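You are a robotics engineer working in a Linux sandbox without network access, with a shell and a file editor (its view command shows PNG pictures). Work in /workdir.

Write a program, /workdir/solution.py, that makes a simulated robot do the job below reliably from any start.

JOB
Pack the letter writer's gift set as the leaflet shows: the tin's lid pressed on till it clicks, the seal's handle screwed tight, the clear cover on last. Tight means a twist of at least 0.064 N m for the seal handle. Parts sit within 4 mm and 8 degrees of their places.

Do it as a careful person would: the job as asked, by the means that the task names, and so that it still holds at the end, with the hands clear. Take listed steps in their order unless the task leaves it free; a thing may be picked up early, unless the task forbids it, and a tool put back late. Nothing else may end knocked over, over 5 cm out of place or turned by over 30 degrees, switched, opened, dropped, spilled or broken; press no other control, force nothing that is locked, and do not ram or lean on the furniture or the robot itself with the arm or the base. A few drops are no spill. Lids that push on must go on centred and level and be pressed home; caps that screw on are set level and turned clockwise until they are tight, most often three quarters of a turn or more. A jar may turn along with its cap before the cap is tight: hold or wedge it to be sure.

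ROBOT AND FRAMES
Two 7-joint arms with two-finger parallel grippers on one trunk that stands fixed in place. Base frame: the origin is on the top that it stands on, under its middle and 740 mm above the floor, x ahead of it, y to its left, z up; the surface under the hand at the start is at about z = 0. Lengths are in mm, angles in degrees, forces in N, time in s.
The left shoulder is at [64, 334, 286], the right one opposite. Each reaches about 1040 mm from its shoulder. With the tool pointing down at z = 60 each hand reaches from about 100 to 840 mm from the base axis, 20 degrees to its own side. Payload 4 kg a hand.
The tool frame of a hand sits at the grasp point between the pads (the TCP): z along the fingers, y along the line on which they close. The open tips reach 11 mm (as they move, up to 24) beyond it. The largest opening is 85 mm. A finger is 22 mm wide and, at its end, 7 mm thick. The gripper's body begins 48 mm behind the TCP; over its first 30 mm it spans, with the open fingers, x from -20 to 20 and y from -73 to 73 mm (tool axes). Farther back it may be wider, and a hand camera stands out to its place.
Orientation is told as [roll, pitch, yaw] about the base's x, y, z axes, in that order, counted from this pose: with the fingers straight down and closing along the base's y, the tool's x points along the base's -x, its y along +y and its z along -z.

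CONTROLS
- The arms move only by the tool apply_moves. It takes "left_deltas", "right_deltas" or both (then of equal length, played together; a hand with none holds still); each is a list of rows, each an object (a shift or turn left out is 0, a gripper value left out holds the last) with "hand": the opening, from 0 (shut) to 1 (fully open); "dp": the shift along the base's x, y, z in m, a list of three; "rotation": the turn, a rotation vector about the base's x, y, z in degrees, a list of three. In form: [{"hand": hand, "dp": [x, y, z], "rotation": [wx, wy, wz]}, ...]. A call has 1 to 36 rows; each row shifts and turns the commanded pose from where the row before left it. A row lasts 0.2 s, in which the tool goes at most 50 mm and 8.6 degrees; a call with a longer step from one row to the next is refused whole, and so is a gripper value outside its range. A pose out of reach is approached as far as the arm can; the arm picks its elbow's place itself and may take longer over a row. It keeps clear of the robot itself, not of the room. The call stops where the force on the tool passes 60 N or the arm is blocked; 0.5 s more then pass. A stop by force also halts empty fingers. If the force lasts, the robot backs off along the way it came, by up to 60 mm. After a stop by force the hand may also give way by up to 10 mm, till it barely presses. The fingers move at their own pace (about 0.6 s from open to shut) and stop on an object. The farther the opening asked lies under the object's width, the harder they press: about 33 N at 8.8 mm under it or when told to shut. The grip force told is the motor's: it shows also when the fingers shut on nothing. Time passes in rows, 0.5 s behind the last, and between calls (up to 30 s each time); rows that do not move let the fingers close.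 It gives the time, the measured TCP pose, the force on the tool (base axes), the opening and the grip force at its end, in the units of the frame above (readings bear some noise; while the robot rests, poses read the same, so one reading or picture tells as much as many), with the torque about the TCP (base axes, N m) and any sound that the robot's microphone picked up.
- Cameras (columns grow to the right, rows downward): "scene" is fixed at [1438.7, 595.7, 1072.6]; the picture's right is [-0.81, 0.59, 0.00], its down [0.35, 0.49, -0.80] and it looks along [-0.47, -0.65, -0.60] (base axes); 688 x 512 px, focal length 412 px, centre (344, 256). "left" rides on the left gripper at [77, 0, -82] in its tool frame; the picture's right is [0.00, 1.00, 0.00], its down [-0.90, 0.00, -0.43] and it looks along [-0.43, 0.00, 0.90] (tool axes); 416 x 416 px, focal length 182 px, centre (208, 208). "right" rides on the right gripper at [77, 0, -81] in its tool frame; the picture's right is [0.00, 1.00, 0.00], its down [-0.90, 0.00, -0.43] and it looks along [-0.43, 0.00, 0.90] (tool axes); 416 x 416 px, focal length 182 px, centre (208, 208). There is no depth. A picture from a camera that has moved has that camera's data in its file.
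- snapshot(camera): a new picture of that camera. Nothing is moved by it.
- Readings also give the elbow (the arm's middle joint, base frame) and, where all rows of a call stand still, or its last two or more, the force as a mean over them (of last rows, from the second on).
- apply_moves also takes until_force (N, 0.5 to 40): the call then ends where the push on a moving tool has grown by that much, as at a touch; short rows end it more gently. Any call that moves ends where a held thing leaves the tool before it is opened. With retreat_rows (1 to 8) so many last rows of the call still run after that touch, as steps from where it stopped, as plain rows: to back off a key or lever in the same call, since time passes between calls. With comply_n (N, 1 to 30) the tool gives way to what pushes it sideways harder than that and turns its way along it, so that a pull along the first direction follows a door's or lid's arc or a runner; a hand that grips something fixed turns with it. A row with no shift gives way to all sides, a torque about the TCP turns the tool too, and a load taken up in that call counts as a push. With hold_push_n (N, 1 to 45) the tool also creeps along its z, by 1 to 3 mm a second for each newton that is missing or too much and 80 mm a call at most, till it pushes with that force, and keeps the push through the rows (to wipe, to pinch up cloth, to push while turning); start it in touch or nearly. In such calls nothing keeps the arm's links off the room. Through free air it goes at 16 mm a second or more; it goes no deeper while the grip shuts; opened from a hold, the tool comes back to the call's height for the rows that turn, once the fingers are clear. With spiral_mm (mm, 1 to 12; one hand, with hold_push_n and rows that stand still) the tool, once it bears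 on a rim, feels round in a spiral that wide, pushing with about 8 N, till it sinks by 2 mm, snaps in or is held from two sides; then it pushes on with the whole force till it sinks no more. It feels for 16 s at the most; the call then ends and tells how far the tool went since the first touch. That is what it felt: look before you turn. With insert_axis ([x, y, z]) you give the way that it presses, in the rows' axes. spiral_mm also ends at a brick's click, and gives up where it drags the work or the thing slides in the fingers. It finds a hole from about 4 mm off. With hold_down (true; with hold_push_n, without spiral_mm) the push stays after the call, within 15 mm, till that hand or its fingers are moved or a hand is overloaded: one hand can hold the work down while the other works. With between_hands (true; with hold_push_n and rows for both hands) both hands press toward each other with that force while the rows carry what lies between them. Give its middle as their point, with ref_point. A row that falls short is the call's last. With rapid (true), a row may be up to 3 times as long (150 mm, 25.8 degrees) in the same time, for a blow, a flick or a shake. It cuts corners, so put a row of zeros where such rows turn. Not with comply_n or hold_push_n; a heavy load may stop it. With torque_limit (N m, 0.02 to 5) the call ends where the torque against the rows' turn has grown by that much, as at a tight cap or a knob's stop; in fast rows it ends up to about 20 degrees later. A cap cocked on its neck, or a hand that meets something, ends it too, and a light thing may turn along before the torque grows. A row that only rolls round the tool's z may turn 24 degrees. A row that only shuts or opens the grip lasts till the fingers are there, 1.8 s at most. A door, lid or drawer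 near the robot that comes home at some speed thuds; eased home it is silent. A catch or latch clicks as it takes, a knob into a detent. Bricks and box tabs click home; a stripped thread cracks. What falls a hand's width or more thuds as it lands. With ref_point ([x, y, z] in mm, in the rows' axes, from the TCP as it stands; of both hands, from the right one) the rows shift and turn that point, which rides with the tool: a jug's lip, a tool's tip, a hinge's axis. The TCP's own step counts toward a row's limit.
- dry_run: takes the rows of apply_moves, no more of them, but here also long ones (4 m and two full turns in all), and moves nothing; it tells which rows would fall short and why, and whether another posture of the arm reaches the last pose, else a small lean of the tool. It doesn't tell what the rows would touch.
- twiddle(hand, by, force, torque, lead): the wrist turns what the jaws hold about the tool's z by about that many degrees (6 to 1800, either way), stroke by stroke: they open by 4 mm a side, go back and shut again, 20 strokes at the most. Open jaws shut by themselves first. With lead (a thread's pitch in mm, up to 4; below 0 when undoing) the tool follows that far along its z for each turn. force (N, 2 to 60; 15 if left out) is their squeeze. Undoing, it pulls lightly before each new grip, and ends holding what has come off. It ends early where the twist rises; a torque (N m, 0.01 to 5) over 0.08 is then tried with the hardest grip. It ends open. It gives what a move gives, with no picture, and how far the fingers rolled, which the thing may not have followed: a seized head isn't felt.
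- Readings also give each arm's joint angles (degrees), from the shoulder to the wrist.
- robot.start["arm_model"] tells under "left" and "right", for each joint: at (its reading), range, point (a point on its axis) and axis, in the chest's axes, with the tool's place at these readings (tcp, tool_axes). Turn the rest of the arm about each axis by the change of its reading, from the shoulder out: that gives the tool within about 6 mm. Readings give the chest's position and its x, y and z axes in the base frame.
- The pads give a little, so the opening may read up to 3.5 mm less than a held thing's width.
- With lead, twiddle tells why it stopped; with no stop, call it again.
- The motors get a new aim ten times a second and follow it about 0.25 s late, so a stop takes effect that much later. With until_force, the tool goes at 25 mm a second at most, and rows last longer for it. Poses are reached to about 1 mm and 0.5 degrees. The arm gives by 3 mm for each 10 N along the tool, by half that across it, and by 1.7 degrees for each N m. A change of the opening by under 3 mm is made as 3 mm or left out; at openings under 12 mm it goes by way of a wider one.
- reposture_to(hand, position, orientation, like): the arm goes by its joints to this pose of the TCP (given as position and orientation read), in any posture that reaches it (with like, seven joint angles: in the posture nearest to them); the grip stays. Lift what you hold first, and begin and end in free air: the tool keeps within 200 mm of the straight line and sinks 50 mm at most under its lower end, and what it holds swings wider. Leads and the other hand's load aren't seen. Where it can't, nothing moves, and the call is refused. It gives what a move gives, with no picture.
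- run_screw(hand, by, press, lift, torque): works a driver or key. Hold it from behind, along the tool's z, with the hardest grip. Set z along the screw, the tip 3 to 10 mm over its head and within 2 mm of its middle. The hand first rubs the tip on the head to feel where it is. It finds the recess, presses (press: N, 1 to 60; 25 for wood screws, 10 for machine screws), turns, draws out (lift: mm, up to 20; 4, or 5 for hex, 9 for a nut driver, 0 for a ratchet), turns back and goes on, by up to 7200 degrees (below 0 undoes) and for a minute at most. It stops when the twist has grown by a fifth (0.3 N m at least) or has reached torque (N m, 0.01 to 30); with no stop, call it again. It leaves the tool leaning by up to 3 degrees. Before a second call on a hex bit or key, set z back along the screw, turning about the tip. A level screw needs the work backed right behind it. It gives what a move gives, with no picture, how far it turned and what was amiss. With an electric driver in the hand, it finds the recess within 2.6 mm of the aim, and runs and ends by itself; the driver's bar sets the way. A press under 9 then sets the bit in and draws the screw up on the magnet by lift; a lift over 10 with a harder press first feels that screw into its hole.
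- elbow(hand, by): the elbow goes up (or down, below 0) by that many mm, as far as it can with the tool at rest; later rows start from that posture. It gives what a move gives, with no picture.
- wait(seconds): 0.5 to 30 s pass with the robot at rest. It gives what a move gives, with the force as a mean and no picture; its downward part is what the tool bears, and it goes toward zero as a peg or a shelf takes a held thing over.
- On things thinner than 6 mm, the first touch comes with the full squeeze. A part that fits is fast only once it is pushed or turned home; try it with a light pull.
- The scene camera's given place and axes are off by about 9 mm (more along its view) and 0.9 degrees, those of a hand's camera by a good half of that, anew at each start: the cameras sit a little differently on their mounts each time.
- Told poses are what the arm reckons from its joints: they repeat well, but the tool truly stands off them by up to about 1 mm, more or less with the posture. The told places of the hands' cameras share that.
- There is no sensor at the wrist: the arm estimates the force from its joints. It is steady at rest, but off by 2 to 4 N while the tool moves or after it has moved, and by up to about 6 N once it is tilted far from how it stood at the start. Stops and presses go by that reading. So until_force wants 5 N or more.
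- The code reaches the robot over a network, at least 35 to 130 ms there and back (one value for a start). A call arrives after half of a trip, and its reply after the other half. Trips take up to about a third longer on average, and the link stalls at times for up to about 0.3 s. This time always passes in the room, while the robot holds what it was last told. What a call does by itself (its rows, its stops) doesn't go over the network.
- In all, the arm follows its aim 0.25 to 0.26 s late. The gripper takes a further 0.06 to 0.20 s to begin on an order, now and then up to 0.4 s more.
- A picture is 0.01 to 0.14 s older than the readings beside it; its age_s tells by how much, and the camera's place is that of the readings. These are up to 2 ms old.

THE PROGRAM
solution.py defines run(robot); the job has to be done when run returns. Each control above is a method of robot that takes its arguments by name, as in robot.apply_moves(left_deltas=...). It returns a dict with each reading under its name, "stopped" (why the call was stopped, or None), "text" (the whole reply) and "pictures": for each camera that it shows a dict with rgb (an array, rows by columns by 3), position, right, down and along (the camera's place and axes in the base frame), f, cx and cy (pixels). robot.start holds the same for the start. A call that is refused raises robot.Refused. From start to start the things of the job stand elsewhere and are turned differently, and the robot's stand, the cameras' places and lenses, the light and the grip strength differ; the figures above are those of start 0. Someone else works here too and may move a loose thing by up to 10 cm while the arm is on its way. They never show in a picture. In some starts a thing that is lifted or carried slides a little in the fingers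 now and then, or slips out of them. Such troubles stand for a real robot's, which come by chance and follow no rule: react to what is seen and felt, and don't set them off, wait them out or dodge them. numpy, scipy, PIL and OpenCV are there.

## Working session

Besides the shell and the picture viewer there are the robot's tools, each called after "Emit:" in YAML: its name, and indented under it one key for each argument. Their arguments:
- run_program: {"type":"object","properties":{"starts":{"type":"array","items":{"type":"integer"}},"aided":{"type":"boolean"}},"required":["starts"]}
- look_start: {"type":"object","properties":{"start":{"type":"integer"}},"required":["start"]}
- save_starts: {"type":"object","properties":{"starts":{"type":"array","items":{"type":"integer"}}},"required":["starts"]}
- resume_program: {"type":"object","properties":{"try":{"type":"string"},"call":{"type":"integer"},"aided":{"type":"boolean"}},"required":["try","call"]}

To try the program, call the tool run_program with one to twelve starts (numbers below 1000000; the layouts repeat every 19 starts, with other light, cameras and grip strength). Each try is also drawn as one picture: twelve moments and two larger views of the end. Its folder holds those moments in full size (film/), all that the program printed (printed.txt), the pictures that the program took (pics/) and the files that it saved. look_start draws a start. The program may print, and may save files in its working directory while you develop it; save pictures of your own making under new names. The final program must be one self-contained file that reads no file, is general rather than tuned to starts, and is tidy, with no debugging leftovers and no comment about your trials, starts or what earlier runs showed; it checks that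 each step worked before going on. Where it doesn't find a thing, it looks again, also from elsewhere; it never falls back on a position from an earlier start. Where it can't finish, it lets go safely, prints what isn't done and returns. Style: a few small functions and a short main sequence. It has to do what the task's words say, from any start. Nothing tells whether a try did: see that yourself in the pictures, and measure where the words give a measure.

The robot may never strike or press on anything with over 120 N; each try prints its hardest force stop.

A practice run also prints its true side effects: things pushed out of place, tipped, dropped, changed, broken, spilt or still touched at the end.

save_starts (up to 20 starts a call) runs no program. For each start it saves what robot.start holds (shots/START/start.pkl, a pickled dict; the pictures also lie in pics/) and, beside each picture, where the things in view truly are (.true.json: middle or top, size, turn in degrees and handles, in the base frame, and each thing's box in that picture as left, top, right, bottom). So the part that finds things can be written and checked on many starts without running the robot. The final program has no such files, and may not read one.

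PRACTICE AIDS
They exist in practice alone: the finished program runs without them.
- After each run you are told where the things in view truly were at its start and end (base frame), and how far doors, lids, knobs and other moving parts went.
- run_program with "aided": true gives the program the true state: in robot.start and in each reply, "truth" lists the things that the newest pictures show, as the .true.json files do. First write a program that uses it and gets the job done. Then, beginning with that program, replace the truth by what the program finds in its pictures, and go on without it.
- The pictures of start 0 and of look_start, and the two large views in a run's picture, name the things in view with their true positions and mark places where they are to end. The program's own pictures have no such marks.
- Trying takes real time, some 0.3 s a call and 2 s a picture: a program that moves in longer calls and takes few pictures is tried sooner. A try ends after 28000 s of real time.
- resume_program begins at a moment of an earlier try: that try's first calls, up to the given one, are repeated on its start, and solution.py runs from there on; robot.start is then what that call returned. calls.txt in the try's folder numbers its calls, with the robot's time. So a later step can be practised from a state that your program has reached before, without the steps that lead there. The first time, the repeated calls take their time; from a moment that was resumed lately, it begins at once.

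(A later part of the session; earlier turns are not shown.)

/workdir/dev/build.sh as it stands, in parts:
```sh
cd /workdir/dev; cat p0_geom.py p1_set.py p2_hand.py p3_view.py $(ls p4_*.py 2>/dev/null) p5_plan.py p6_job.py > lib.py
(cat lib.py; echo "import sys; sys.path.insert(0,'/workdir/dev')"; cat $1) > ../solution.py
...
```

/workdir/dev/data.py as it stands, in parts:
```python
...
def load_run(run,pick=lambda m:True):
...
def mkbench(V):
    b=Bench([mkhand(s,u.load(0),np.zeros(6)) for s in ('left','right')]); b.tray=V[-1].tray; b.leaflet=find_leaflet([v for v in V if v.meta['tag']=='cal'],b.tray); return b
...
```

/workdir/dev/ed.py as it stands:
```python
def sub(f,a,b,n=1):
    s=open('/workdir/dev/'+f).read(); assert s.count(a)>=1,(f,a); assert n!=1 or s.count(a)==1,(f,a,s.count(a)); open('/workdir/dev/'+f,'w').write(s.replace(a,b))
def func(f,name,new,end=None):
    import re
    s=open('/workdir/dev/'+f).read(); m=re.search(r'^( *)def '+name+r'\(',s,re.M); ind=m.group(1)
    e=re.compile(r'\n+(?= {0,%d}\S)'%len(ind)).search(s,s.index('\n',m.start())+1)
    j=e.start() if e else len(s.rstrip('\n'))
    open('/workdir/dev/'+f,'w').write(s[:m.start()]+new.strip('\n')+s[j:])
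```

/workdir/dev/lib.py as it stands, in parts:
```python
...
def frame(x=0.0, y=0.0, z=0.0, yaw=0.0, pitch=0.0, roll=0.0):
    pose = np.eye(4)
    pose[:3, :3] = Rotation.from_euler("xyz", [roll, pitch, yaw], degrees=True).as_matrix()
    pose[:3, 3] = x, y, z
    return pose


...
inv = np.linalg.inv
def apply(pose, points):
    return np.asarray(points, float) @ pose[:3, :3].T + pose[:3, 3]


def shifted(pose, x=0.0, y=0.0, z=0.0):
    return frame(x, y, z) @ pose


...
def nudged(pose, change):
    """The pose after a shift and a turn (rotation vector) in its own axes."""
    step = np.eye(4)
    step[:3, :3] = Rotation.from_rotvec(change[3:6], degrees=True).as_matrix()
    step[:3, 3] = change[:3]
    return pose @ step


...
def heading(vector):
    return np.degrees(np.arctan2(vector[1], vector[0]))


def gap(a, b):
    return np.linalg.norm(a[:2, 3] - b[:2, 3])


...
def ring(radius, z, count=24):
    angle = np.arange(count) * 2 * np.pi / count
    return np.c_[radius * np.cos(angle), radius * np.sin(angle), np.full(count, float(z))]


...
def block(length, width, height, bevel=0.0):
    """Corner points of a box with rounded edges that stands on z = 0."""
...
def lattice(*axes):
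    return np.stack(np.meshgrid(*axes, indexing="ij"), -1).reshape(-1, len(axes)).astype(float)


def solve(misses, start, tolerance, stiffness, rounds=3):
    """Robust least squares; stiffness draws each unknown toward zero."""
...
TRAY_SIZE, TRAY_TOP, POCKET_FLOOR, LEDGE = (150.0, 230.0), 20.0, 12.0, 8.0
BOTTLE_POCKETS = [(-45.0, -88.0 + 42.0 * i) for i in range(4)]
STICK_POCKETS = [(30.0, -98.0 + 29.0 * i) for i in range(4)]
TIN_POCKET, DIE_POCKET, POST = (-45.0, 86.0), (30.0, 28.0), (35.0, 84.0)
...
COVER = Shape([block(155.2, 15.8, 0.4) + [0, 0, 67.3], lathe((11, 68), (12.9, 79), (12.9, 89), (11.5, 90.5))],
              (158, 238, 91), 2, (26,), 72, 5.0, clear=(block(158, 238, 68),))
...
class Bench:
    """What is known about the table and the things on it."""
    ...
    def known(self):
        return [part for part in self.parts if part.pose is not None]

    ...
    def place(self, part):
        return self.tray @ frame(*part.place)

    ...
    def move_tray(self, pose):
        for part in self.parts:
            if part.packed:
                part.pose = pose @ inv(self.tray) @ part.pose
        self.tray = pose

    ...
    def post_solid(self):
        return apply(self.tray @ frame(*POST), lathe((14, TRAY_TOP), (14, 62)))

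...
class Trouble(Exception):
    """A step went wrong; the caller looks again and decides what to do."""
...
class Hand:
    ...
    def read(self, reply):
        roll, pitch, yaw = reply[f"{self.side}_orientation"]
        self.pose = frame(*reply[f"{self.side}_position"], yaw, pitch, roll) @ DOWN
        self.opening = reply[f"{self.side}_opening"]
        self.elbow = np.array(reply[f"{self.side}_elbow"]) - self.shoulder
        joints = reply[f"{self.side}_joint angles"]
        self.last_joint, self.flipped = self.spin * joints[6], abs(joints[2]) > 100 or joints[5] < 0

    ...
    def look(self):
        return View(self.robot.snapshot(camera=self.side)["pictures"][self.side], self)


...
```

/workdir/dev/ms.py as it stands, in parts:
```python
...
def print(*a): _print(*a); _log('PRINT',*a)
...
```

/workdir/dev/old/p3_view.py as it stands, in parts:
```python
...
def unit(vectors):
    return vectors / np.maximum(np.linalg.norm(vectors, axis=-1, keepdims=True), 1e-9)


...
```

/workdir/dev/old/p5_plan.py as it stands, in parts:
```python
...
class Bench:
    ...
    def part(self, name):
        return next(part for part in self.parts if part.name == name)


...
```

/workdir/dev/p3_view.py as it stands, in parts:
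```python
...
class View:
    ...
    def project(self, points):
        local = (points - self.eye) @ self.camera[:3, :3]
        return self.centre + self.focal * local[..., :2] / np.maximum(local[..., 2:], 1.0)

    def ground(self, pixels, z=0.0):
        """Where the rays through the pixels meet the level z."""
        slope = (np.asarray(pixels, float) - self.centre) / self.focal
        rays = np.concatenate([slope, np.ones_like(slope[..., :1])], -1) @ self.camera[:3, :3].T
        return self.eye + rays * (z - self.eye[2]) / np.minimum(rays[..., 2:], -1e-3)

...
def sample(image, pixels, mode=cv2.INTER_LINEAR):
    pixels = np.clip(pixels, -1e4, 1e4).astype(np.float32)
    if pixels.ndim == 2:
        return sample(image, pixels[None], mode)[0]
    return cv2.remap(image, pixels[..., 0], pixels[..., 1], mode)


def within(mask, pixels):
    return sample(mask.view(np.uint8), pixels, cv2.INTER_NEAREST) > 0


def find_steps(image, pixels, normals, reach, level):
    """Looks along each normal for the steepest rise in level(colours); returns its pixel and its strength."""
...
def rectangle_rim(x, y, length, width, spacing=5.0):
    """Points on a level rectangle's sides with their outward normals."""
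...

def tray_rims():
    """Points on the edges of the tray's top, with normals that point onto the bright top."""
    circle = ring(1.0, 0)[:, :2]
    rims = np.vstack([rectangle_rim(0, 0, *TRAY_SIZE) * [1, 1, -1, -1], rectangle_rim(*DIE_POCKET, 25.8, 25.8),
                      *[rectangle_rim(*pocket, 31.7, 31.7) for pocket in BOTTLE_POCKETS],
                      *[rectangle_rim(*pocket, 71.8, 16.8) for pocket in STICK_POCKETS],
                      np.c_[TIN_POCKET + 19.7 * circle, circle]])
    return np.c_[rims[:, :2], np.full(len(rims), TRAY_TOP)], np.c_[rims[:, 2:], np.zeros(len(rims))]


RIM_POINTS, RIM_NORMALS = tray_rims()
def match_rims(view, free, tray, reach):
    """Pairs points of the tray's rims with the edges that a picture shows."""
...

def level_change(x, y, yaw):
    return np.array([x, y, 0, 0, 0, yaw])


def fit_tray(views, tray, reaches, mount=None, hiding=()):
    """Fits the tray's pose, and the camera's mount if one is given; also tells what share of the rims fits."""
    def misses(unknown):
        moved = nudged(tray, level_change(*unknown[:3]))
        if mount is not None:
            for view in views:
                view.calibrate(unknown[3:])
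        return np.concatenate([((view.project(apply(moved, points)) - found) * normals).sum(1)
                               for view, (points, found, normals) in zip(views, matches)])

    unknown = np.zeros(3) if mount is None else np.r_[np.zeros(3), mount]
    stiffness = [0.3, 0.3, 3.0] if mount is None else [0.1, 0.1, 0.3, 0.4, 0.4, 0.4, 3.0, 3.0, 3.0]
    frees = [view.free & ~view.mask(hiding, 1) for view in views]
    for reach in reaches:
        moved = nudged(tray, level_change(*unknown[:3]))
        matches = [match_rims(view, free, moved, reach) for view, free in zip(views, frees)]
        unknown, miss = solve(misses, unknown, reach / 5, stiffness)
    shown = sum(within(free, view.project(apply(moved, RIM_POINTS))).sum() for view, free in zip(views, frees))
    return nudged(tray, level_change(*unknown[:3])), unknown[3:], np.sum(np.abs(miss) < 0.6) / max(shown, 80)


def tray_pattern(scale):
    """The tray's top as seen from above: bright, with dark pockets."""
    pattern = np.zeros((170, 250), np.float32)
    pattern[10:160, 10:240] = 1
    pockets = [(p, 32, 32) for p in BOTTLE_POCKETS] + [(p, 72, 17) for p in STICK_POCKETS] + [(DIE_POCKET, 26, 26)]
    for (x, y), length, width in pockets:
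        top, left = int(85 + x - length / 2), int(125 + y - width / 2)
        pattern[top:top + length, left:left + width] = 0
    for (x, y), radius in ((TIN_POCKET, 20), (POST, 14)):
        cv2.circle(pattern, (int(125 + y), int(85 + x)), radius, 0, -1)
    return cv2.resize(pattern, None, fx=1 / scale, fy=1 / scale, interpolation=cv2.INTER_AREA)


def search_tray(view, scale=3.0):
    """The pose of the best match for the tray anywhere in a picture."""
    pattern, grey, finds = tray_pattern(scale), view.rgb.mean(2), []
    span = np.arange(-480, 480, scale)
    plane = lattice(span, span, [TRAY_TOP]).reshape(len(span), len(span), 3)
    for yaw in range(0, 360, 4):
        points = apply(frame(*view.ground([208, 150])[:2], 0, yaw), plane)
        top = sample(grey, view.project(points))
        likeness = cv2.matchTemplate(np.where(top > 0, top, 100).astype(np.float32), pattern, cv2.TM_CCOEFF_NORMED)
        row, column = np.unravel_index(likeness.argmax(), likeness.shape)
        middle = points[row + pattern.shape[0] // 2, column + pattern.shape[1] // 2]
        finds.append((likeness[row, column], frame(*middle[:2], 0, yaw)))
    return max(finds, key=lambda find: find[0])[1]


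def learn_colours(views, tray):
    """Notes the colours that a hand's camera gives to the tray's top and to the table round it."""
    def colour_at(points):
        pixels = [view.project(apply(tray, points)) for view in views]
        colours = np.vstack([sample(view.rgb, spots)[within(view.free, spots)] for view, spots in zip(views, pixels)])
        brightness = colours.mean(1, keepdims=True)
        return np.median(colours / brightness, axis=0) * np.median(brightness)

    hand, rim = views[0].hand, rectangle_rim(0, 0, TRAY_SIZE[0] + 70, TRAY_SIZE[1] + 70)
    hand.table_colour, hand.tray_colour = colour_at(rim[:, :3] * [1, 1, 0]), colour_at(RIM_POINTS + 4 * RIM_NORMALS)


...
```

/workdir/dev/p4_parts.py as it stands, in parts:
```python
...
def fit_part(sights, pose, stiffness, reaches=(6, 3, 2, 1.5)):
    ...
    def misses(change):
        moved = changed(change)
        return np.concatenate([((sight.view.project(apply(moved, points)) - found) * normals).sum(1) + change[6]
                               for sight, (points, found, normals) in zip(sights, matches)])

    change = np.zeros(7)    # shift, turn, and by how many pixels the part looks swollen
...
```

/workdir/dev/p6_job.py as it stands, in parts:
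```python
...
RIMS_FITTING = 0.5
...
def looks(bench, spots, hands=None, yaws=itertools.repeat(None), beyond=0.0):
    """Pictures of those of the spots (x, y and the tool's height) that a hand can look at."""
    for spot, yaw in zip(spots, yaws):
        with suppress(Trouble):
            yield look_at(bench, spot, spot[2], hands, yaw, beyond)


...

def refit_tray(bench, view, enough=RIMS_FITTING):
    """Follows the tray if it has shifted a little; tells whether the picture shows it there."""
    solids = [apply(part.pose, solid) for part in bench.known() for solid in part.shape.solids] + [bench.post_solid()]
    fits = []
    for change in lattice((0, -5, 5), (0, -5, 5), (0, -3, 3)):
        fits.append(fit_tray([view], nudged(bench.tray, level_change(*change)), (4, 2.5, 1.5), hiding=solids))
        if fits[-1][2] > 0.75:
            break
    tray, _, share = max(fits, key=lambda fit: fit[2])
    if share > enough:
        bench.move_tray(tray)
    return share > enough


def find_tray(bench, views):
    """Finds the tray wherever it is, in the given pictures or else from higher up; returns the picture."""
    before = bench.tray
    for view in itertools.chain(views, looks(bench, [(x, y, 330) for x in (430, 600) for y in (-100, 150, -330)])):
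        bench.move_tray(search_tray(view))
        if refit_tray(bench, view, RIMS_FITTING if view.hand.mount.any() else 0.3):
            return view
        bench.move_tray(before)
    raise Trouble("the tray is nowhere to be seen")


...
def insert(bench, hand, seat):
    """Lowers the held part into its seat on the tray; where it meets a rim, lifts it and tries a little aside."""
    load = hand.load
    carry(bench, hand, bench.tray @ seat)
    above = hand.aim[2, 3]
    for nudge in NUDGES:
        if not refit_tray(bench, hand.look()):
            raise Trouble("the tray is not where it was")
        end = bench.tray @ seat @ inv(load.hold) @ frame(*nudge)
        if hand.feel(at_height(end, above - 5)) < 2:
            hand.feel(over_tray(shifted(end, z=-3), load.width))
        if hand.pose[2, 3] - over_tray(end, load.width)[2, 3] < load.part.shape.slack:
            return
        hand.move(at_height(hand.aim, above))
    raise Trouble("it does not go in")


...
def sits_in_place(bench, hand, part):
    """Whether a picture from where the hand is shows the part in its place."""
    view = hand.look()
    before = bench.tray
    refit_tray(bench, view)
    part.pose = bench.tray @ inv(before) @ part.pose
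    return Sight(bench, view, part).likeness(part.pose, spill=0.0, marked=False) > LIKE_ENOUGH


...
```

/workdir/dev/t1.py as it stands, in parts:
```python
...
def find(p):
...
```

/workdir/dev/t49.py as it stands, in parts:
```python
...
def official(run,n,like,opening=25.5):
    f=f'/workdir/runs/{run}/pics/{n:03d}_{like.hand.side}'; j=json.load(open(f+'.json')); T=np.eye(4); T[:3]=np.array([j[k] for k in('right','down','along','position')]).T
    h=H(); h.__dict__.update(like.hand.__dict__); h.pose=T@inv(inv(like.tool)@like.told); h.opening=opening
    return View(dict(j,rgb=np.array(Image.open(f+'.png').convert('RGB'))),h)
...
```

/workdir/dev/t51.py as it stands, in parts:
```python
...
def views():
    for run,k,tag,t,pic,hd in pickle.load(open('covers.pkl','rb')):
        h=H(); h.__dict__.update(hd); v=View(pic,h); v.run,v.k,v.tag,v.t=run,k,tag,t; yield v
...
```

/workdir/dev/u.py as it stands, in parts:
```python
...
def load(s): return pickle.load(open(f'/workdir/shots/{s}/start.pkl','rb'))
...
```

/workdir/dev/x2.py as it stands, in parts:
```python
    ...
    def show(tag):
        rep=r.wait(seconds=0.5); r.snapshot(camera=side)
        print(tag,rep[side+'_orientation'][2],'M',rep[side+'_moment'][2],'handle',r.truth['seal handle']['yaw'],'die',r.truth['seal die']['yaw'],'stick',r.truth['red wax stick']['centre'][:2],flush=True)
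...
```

```bash
cd /workdir/dev; python3 - <<'E'
from ed import *
s=open('p3_view.py').read()
a=s.index('def tray_rims():'); b=s.index('def level_change(')
s=s[:a]+'''class Rims:
    """Level edges at a height z, as rows of a point and a normal along which level(colours) rises there."""

    def __init__(self, rows, z, level):
        self.points, self.normals = np.c_[rows[:, :2], np.full(len(rows), z)], np.c_[rows[:, 2:], np.zeros(len(rows))]
        self.level = level

    def match(self, view, free, pose, reach):
        """Pairs the points with the edges that a picture shows near them."""
        pixels = view.project(apply(pose, self.points))
        along = view.project(apply(pose, self.points + 0.1 * np.cross([0, 0, 1], self.normals))) - pixels
        onto = view.project(apply(pose, self.points + 0.1 * self.normals)) - pixels
        normals = unit(along[:, ::-1] * [1, -1])
        normals *= np.sign((normals * onto).sum(1, keepdims=True))
        found, strength = find_steps(view.rgb, pixels, normals, reach, self.level)
        good = (strength > 5) & within(free, pixels)
        return self.points[good], found[good], normals[good]


def tray_rims():
    """The edges of the tray's top, with normals that point onto the bright top."""
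    circle = ring(1.0, 0)[:, :2]
    rows = np.vstack([rectangle_rim(0, 0, *TRAY_SIZE) * [1, 1, -1, -1], rectangle_rim(*DIE_POCKET, 25.8, 25.8),
                      *[rectangle_rim(*pocket, 31.7, 31.7) for pocket in BOTTLE_POCKETS],
                      *[rectangle_rim(*pocket, 71.8, 16.8) for pocket in STICK_POCKETS],
                      np.c_[TIN_POCKET + 19.7 * circle, circle]])
    return Rims(rows, TRAY_TOP, lambda colours: colours.mean(2))


def thin_line(length, width, z, mix):
    """A line round a rectangle that stands out in a mix of red, green and blue."""
    def level(colours):
        return np.cumsum(colours @ mix - np.median(colours @ mix, axis=1, keepdims=True), axis=1) / 4
    return Rims(rectangle_rim(0, 0, length, width), z, level)


TRAY_RIMS = tray_rims()
GILT_RIM, WHITE_EDGE = thin_line(156.5, 236.5, 4.2, [1, 0, -1]), thin_line(152.9, 232.9, 67.1, [0, 0, 1])


def pixel_misses(view, pose, points, found, normals):
    """How far points of a thing show from the edges that they are paired with."""
    return ((view.project(apply(pose, points)) - found) * normals).sum(1)


'''+s[b:]
open('p3_view.py','w').write(s)
sub('p3_view.py','''        return np.concatenate([((view.project(apply(moved, points)) - found) * normals).sum(1)
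                               for view, (points, found, normals) in zip(views, matches)])
''','''        return np.concatenate([pixel_misses(view, moved, *match) for view, match in zip(views, matches)])
''')
sub('p3_view.py','match_rims(view, free, moved, reach)','TRAY_RIMS.match(view, free, moved, reach)')
sub('p3_view.py','apply(moved, RIM_POINTS)','apply(moved, TRAY_RIMS.points)')
sub('p3_view.py','''    hand.table_colour, hand.tray_colour = colour_at(rim[:, :3] * [1, 1, 0]), colour_at(RIM_POINTS + 4 * RIM_NORMALS)
''','''    hand.table_colour = colour_at(rim[:, :3] * [1, 1, 0])
    hand.tray_colour = colour_at(TRAY_RIMS.points + 4 * TRAY_RIMS.normals)
''')
sub('p4_parts.py','''        return np.concatenate([((sight.view.project(apply(moved, points)) - found) * normals).sum(1) + change[6]
                               for sight, (points, found, normals) in zip(sights, matches)])
''','''        return change[6] + np.concatenate([pixel_misses(sight.view, moved, *match)
                                           for sight, match in zip(sights, matches)])
''')
sub('p3_view.py','''def tray_pattern(scale):''','''def fit_cover(view, pose):
    """The clear cover's pose near the given one, from its gilt rim and white edge; unchanged if they don't show."""
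    def misses(change):
        return np.concatenate([pixel_misses(view, nudged(pose, change), *match) for match in matches])

    fits = [(110, pose)]
    for change in lattice((0, -6, 6), (0, -6, 6), (0, -4), [0], [0], (0, -4, 4)):
        for reach in (8, 6, 4, 3, 2.5):
            matches = [line.match(view, view.free, nudged(pose, change), reach) for line in (GILT_RIM, WHITE_EDGE)]
            change, miss = solve(misses, change, reach / 4, 0.05)
        fits.append((np.sum(np.abs(miss) < 0.7), nudged(pose, change)))
    return max(fits, key=lambda fit: fit[0])[1]


def tray_pattern(scale):''')
func('p3_view.py','search_tray','''
def search_tray(view, scale=3.0, count=6):
    """The poses of the best few matches for the tray anywhere in a picture."""
    pattern, grey, finds, poses = tray_pattern(scale), view.rgb.mean(2), [], []
    span = np.arange(-480, 480, scale)
    plane = lattice(span, span, [TRAY_TOP]).reshape(len(span), len(span), 3)
    for yaw in range(0, 360, 4):
        points = apply(frame(*view.ground([208, 150])[:2], 0, yaw), plane)
        top = sample(grey, view.project(points))
        likeness = cv2.matchTemplate(np.where(top > 0, top, 100).astype(np.float32), pattern, cv2.TM_CCOEFF_NORMED)
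        for _ in range(3):
            row, column = np.unravel_index(likeness.argmax(), likeness.shape)
            middle = points[row + pattern.shape[0] // 2, column + pattern.shape[1] // 2]
            finds.append((likeness[row, column], frame(*middle[:2], 0, yaw)))
            cv2.circle(likeness, (int(column), int(row)), 6, -1, -1)
    for _, pose in sorted(finds, key=lambda find: -find[0]):
        if len(poses) < count and all(gap(pose, other) > 15 or pose[:, 0] @ other[:, 0] < 0.96 for other in poses):
            poses.append(pose)
    return poses
''')
func('p6_job.py','refit_tray','''
def refit_tray(bench, view, guesses=None, enough=RIMS_FITTING):
    """Moves the tray to the best fit near where it was, or near the guesses; tells whether the picture shows it."""
    before, fits = bench.tray, []
    for guess, change in itertools.product(guesses or [before], lattice((0, -5, 5), (0, -5, 5), (0, -3, 3))):
        bench.move_tray(nudged(guess, level_change(*change)))
        solids = [apply(part.pose, solid) for part in bench.known() for solid in part.shape.solids]
        fits.append(fit_tray([view], bench.tray, (4, 2.5, 1.5), hiding=[*solids, bench.post_solid()]))
        if fits[-1][2] > 0.75:
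            break
    tray, _, share = max(fits, key=lambda fit: fit[2])
    bench.move_tray(tray if share > enough else before)
    return share > enough
''')
func('p6_job.py','find_tray','''
def find_tray(bench, views):
    """Finds the tray wherever it is, in the given pictures or else from higher up; returns the picture."""
    for view in itertools.chain(views, looks(bench, [(x, y, 330) for x in (430, 600) for y in (-100, 150, -330)])):
        guesses = [pose for pose in (bench.tray, *search_tray(view)) if pose is not None]
        if refit_tray(bench, view, guesses, RIMS_FITTING if view.hand.mount.any() else 0.3):
            return view
    raise Trouble("the tray is nowhere to be seen")
''')
sub('p6_job.py','''        if not refit_tray(bench, hand.look()):
            raise Trouble("the tray is not where it was")
''','''        view = hand.look()
        if load.part.shape is COVER:
            load.hold = inv(hand.pose) @ fit_cover(view, load.part.pose)
        if not refit_tray(bench, view):
            raise Trouble("the tray is not where it was")
''')
E
sh build.sh /dev/null; cat > t55.py <<'E'
from data import *
import t49,time,t51
ref=t49.ref
T=frame(419.2,-98.3,0,-4.7); b=Bench(mkbench(load_run('026_start107',lambda m:m['tag']=='cal')).hands); b.tray=T
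for p in b.parts[:-1]: p.pose=b.place(p); p.packed=True
for n in (590,623,684,777,871,931):
    v=t49.official('025_start107',n,ref); G=search_tray(v); b.move_tray(shifted(T,60,40)); t=time.time(); find_tray(b,[v]); L=inv(T)@b.tray
    print(n,[((inv(T)@g)[:2,3].round().tolist(),round(heading((inv(T)@g)[:,0]))) for g in G],'->',L[:2,3].round(1),f'{time.time()-t:.1f}s')
rng=np.random.default_rng(0)
V=[v for v in t51.views() if v.tag=='above']
for v in V:
    t=time.time(); Q=fit_cover(v,t51.tp(v.t)); t=time.time()-t; E=[]
    for i in range(4):
        P=nudged(Q,rng.uniform(-1,1,6)*[9,9,5,3,3,6]); R=fit_cover(v,P); d=inv(Q)@R; E.append(round(np.abs(apply(d,block(158,238,68))-block(158,238,68)).max(),1))
    print(v.run,f'{t:.1f}s',E)
for n in (554,558,562,566,570,574,579,648,652,656,660,664,668,672):
    v=t49.official('025_start107',n,ref); Q=fit_cover(v,frame(*v.tool[:2,3],v.tool[2,3]-96.5,-4.7)); print(n,(inv(v.tool)@Q)[:3,3].round(1),Rotation.from_matrix((inv(T)@Q)[:3,:3]).as_euler("xyz",degrees=True).round(1))
E
python3 t55.py
```

```text
590 [([-1.0, -28.0], 1), ([-1.0, 2.0], 1), ([-1.0, -58.0], 1), ([46.0, 53.0], -179), ([146.0, -342.0], 93), ([185.0, -299.0], -179)] -> [ 0.  -0.3] 0.5s
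623 [([-1.0, -28.0], 1), ([-1.0, -1.0], 1), ([-0.0, -58.0], 1), ([151.0, -344.0], 93), ([126.0, -347.0], 97), ([75.0, -281.0], -171)] -> [0.4 0.4] 0.5s
684 [([-1.0, -27.0], 1), ([-1.0, 0.0], 1), ([-0.0, -57.0], 1), ([75.0, -289.0], -171), ([150.0, -346.0], 97), ([92.0, -300.0], 173)] -> [ 0.1 -0. ] 0.5s
777 [([-3.0, -29.0], 1), ([-3.0, -59.0], 1), ([-4.0, 1.0], 1), ([147.0, -346.0], 97), ([126.0, -348.0], 97), ([75.0, -288.0], -171)] -> [-1.9 -0.9] 0.6s
871 [([-2.0, -29.0], 1), ([-2.0, 1.0], 1), ([-2.0, -59.0], 1), ([141.0, -346.0], 93), ([170.0, -343.0], 97), ([177.0, -192.0], -179)] -> [-1.4 -0.7] 0.5s
931 [([-1.0, -28.0], 1), ([-1.0, -1.0], 1), ([-1.0, -58.0], 1), ([145.0, -345.0], 93), ([129.0, -349.0], 97), ([180.0, -222.0], -175)] -> [-1.3 -0.2] 0.5s
015_start13 0.5s [np.float64(0.1), np.float64(0.3), np.float64(0.1), np.float64(0.1)]
015_start16 0.5s [np.float64(0.0), np.float64(0.1), np.float64(0.0), np.float64(0.0)]
017_start15 0.5s [np.float64(0.0), np.float64(0.0), np.float64(0.0), np.float64(0.0)]
017_start7 0.5s [np.float64(0.0), np.float64(0.1), np.float64(0.1), np.float64(0.1)]
018_start14 0.5s [np.float64(1.3), np.float64(0.1), np.float64(0.0), np.float64(0.0)]
021_start18 0.5s [np.float64(0.2), np.float64(0.0), np.float64(0.1), np.float64(0.2)]
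021_start2 0.5s [np.float64(0.0), np.float64(0.0), np.float64(0.0), np.float64(0.0)]
021_start4 0.5s [np.float64(0.2), np.float64(0.0), np.float64(0.1), np.float64(0.1)]
023_start12 0.5s [np.float64(0.5), np.float64(0.0), np.float64(0.1), np.float64(0.6)]
023_start14 0.5s [np.float64(0.0), np.float64(0.0), np.float64(0.0), np.float64(0.6)]
023_start4 0.5s [np.float64(0.2), np.float64(0.1), np.float64(0.1), np.float64(0.1)]
023_start7 0.5s [np.float64(0.1), np.float64(0.0), np.float64(0.0), np.float64(0.0)]
026_start107 0.5s [np.float64(0.1), np.float64(1.0), np.float64(0.2), np.float64(0.0)]
026_start107 0.5s [np.float64(0.9), np.float64(0.8), np.float64(0.5), np.float64(0.2)]
026_start107 0.5s [np.float64(0.0), np.float64(0.8), np.float64(1.0), np.float64(0.9)]
554 [-0.2  0.3 97.8] [0.  0.6 0.2]
558 [ -5.2  -0.7 100.2] [-0.3  0.6 -2.8]
562 [ -5.7  -0.3 100.2] [-0.1  0.8 -2.8]
566 [ -5.    0.1 100. ] [ 0.1  0.4 -3. ]
570 [-5.3  0.4 99.9] [-0.2  0.2 -3.1]
574 [ -5.    0.5 100.2] [-0.3  0.1 -2.7]
579 [-5.1  0.6 99.9] [-0.3  0.  -3.2]
648 [-0.5  0.5 96.4] [ 0.1 -0.   0.2]
652 [ 0.5  0.6 96.5] [0. 0. 0.]
656 [-0.2 -0.2 96.5] [0. 0. 0.]
660 [ 0.3  0.1 96.5] [0. 0. 0.]
664 [10.2  0.3 97.8] [14.3 -0.1 -0.5]
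668 [ 0.5  0.4 96.5] [0. 0. 0.]
672 [-0.2 -0.2 96.5] [0. 0. 0.]
```

```bash
cd /workdir/dev; ls; wc -l p*.py lib.py; cat build.sh
```

```text
R.txt
__pycache__
ba.pkl
ba.py
base.py
brief.sh
build.sh
covers.pkl
data.py
e1.py
ed.py
ev.sh
falls.pkl
falls.py
falls2.pkl
leaf.py
lib.py
lib_old.py
m1.py
m2.py
main.py
mech.py
mk2.py
mkfalls.py
ms.py
old
p0_geom.py
p1_set.py
p2_hand.py
p3_view.py
p4_parts.py
p5_plan.py
p6_job.py
rec.py
sheet.py
show.py
stats.py
stress.py
t1.py
t10.py
t11.py
t12.py
t13.py
t14.py
t15.py
t16.py
t17.py
t18.py
t19.py
t2.py
t20.py
t21.py
t22.py
t23.py
t24.py
t25.py
t26.py
t27.py
t3.py
t30.py
t31.py
t32.py
t33.py
t34.py
t35.py
t36.py
t37.py
t4.py
t40.py
t41.py
t42.py
t43.py
t44.py
t45.py
t46.py
t47.py
t48.py
t49.py
t5.py
t50.py
t51.py
t52.py
t53.py
t54.py
t55.py
t6.py
t7.py
t8.py
t9.py
trays.pkl
u.py
x1.py
x2.py
   114 p0_geom.py
   183 p1_set.py
   223 p2_hand.py
   259 p3_view.py
   240 p4_parts.py
   235 p5_plan.py
   333 p6_job.py
  1587 lib.py
  3174 total
cd /workdir/dev; cat p0_geom.py p1_set.py p2_hand.py p3_view.py $(ls p4_*.py 2>/dev/null) p5_plan.py p6_job.py > lib.py
(cat lib.py; echo "import sys; sys.path.insert(0,'/workdir/dev')"; cat $1) > ../solution.py
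python3 -c "import ast;ast.parse(open('/workdir/solution.py').read())"
```

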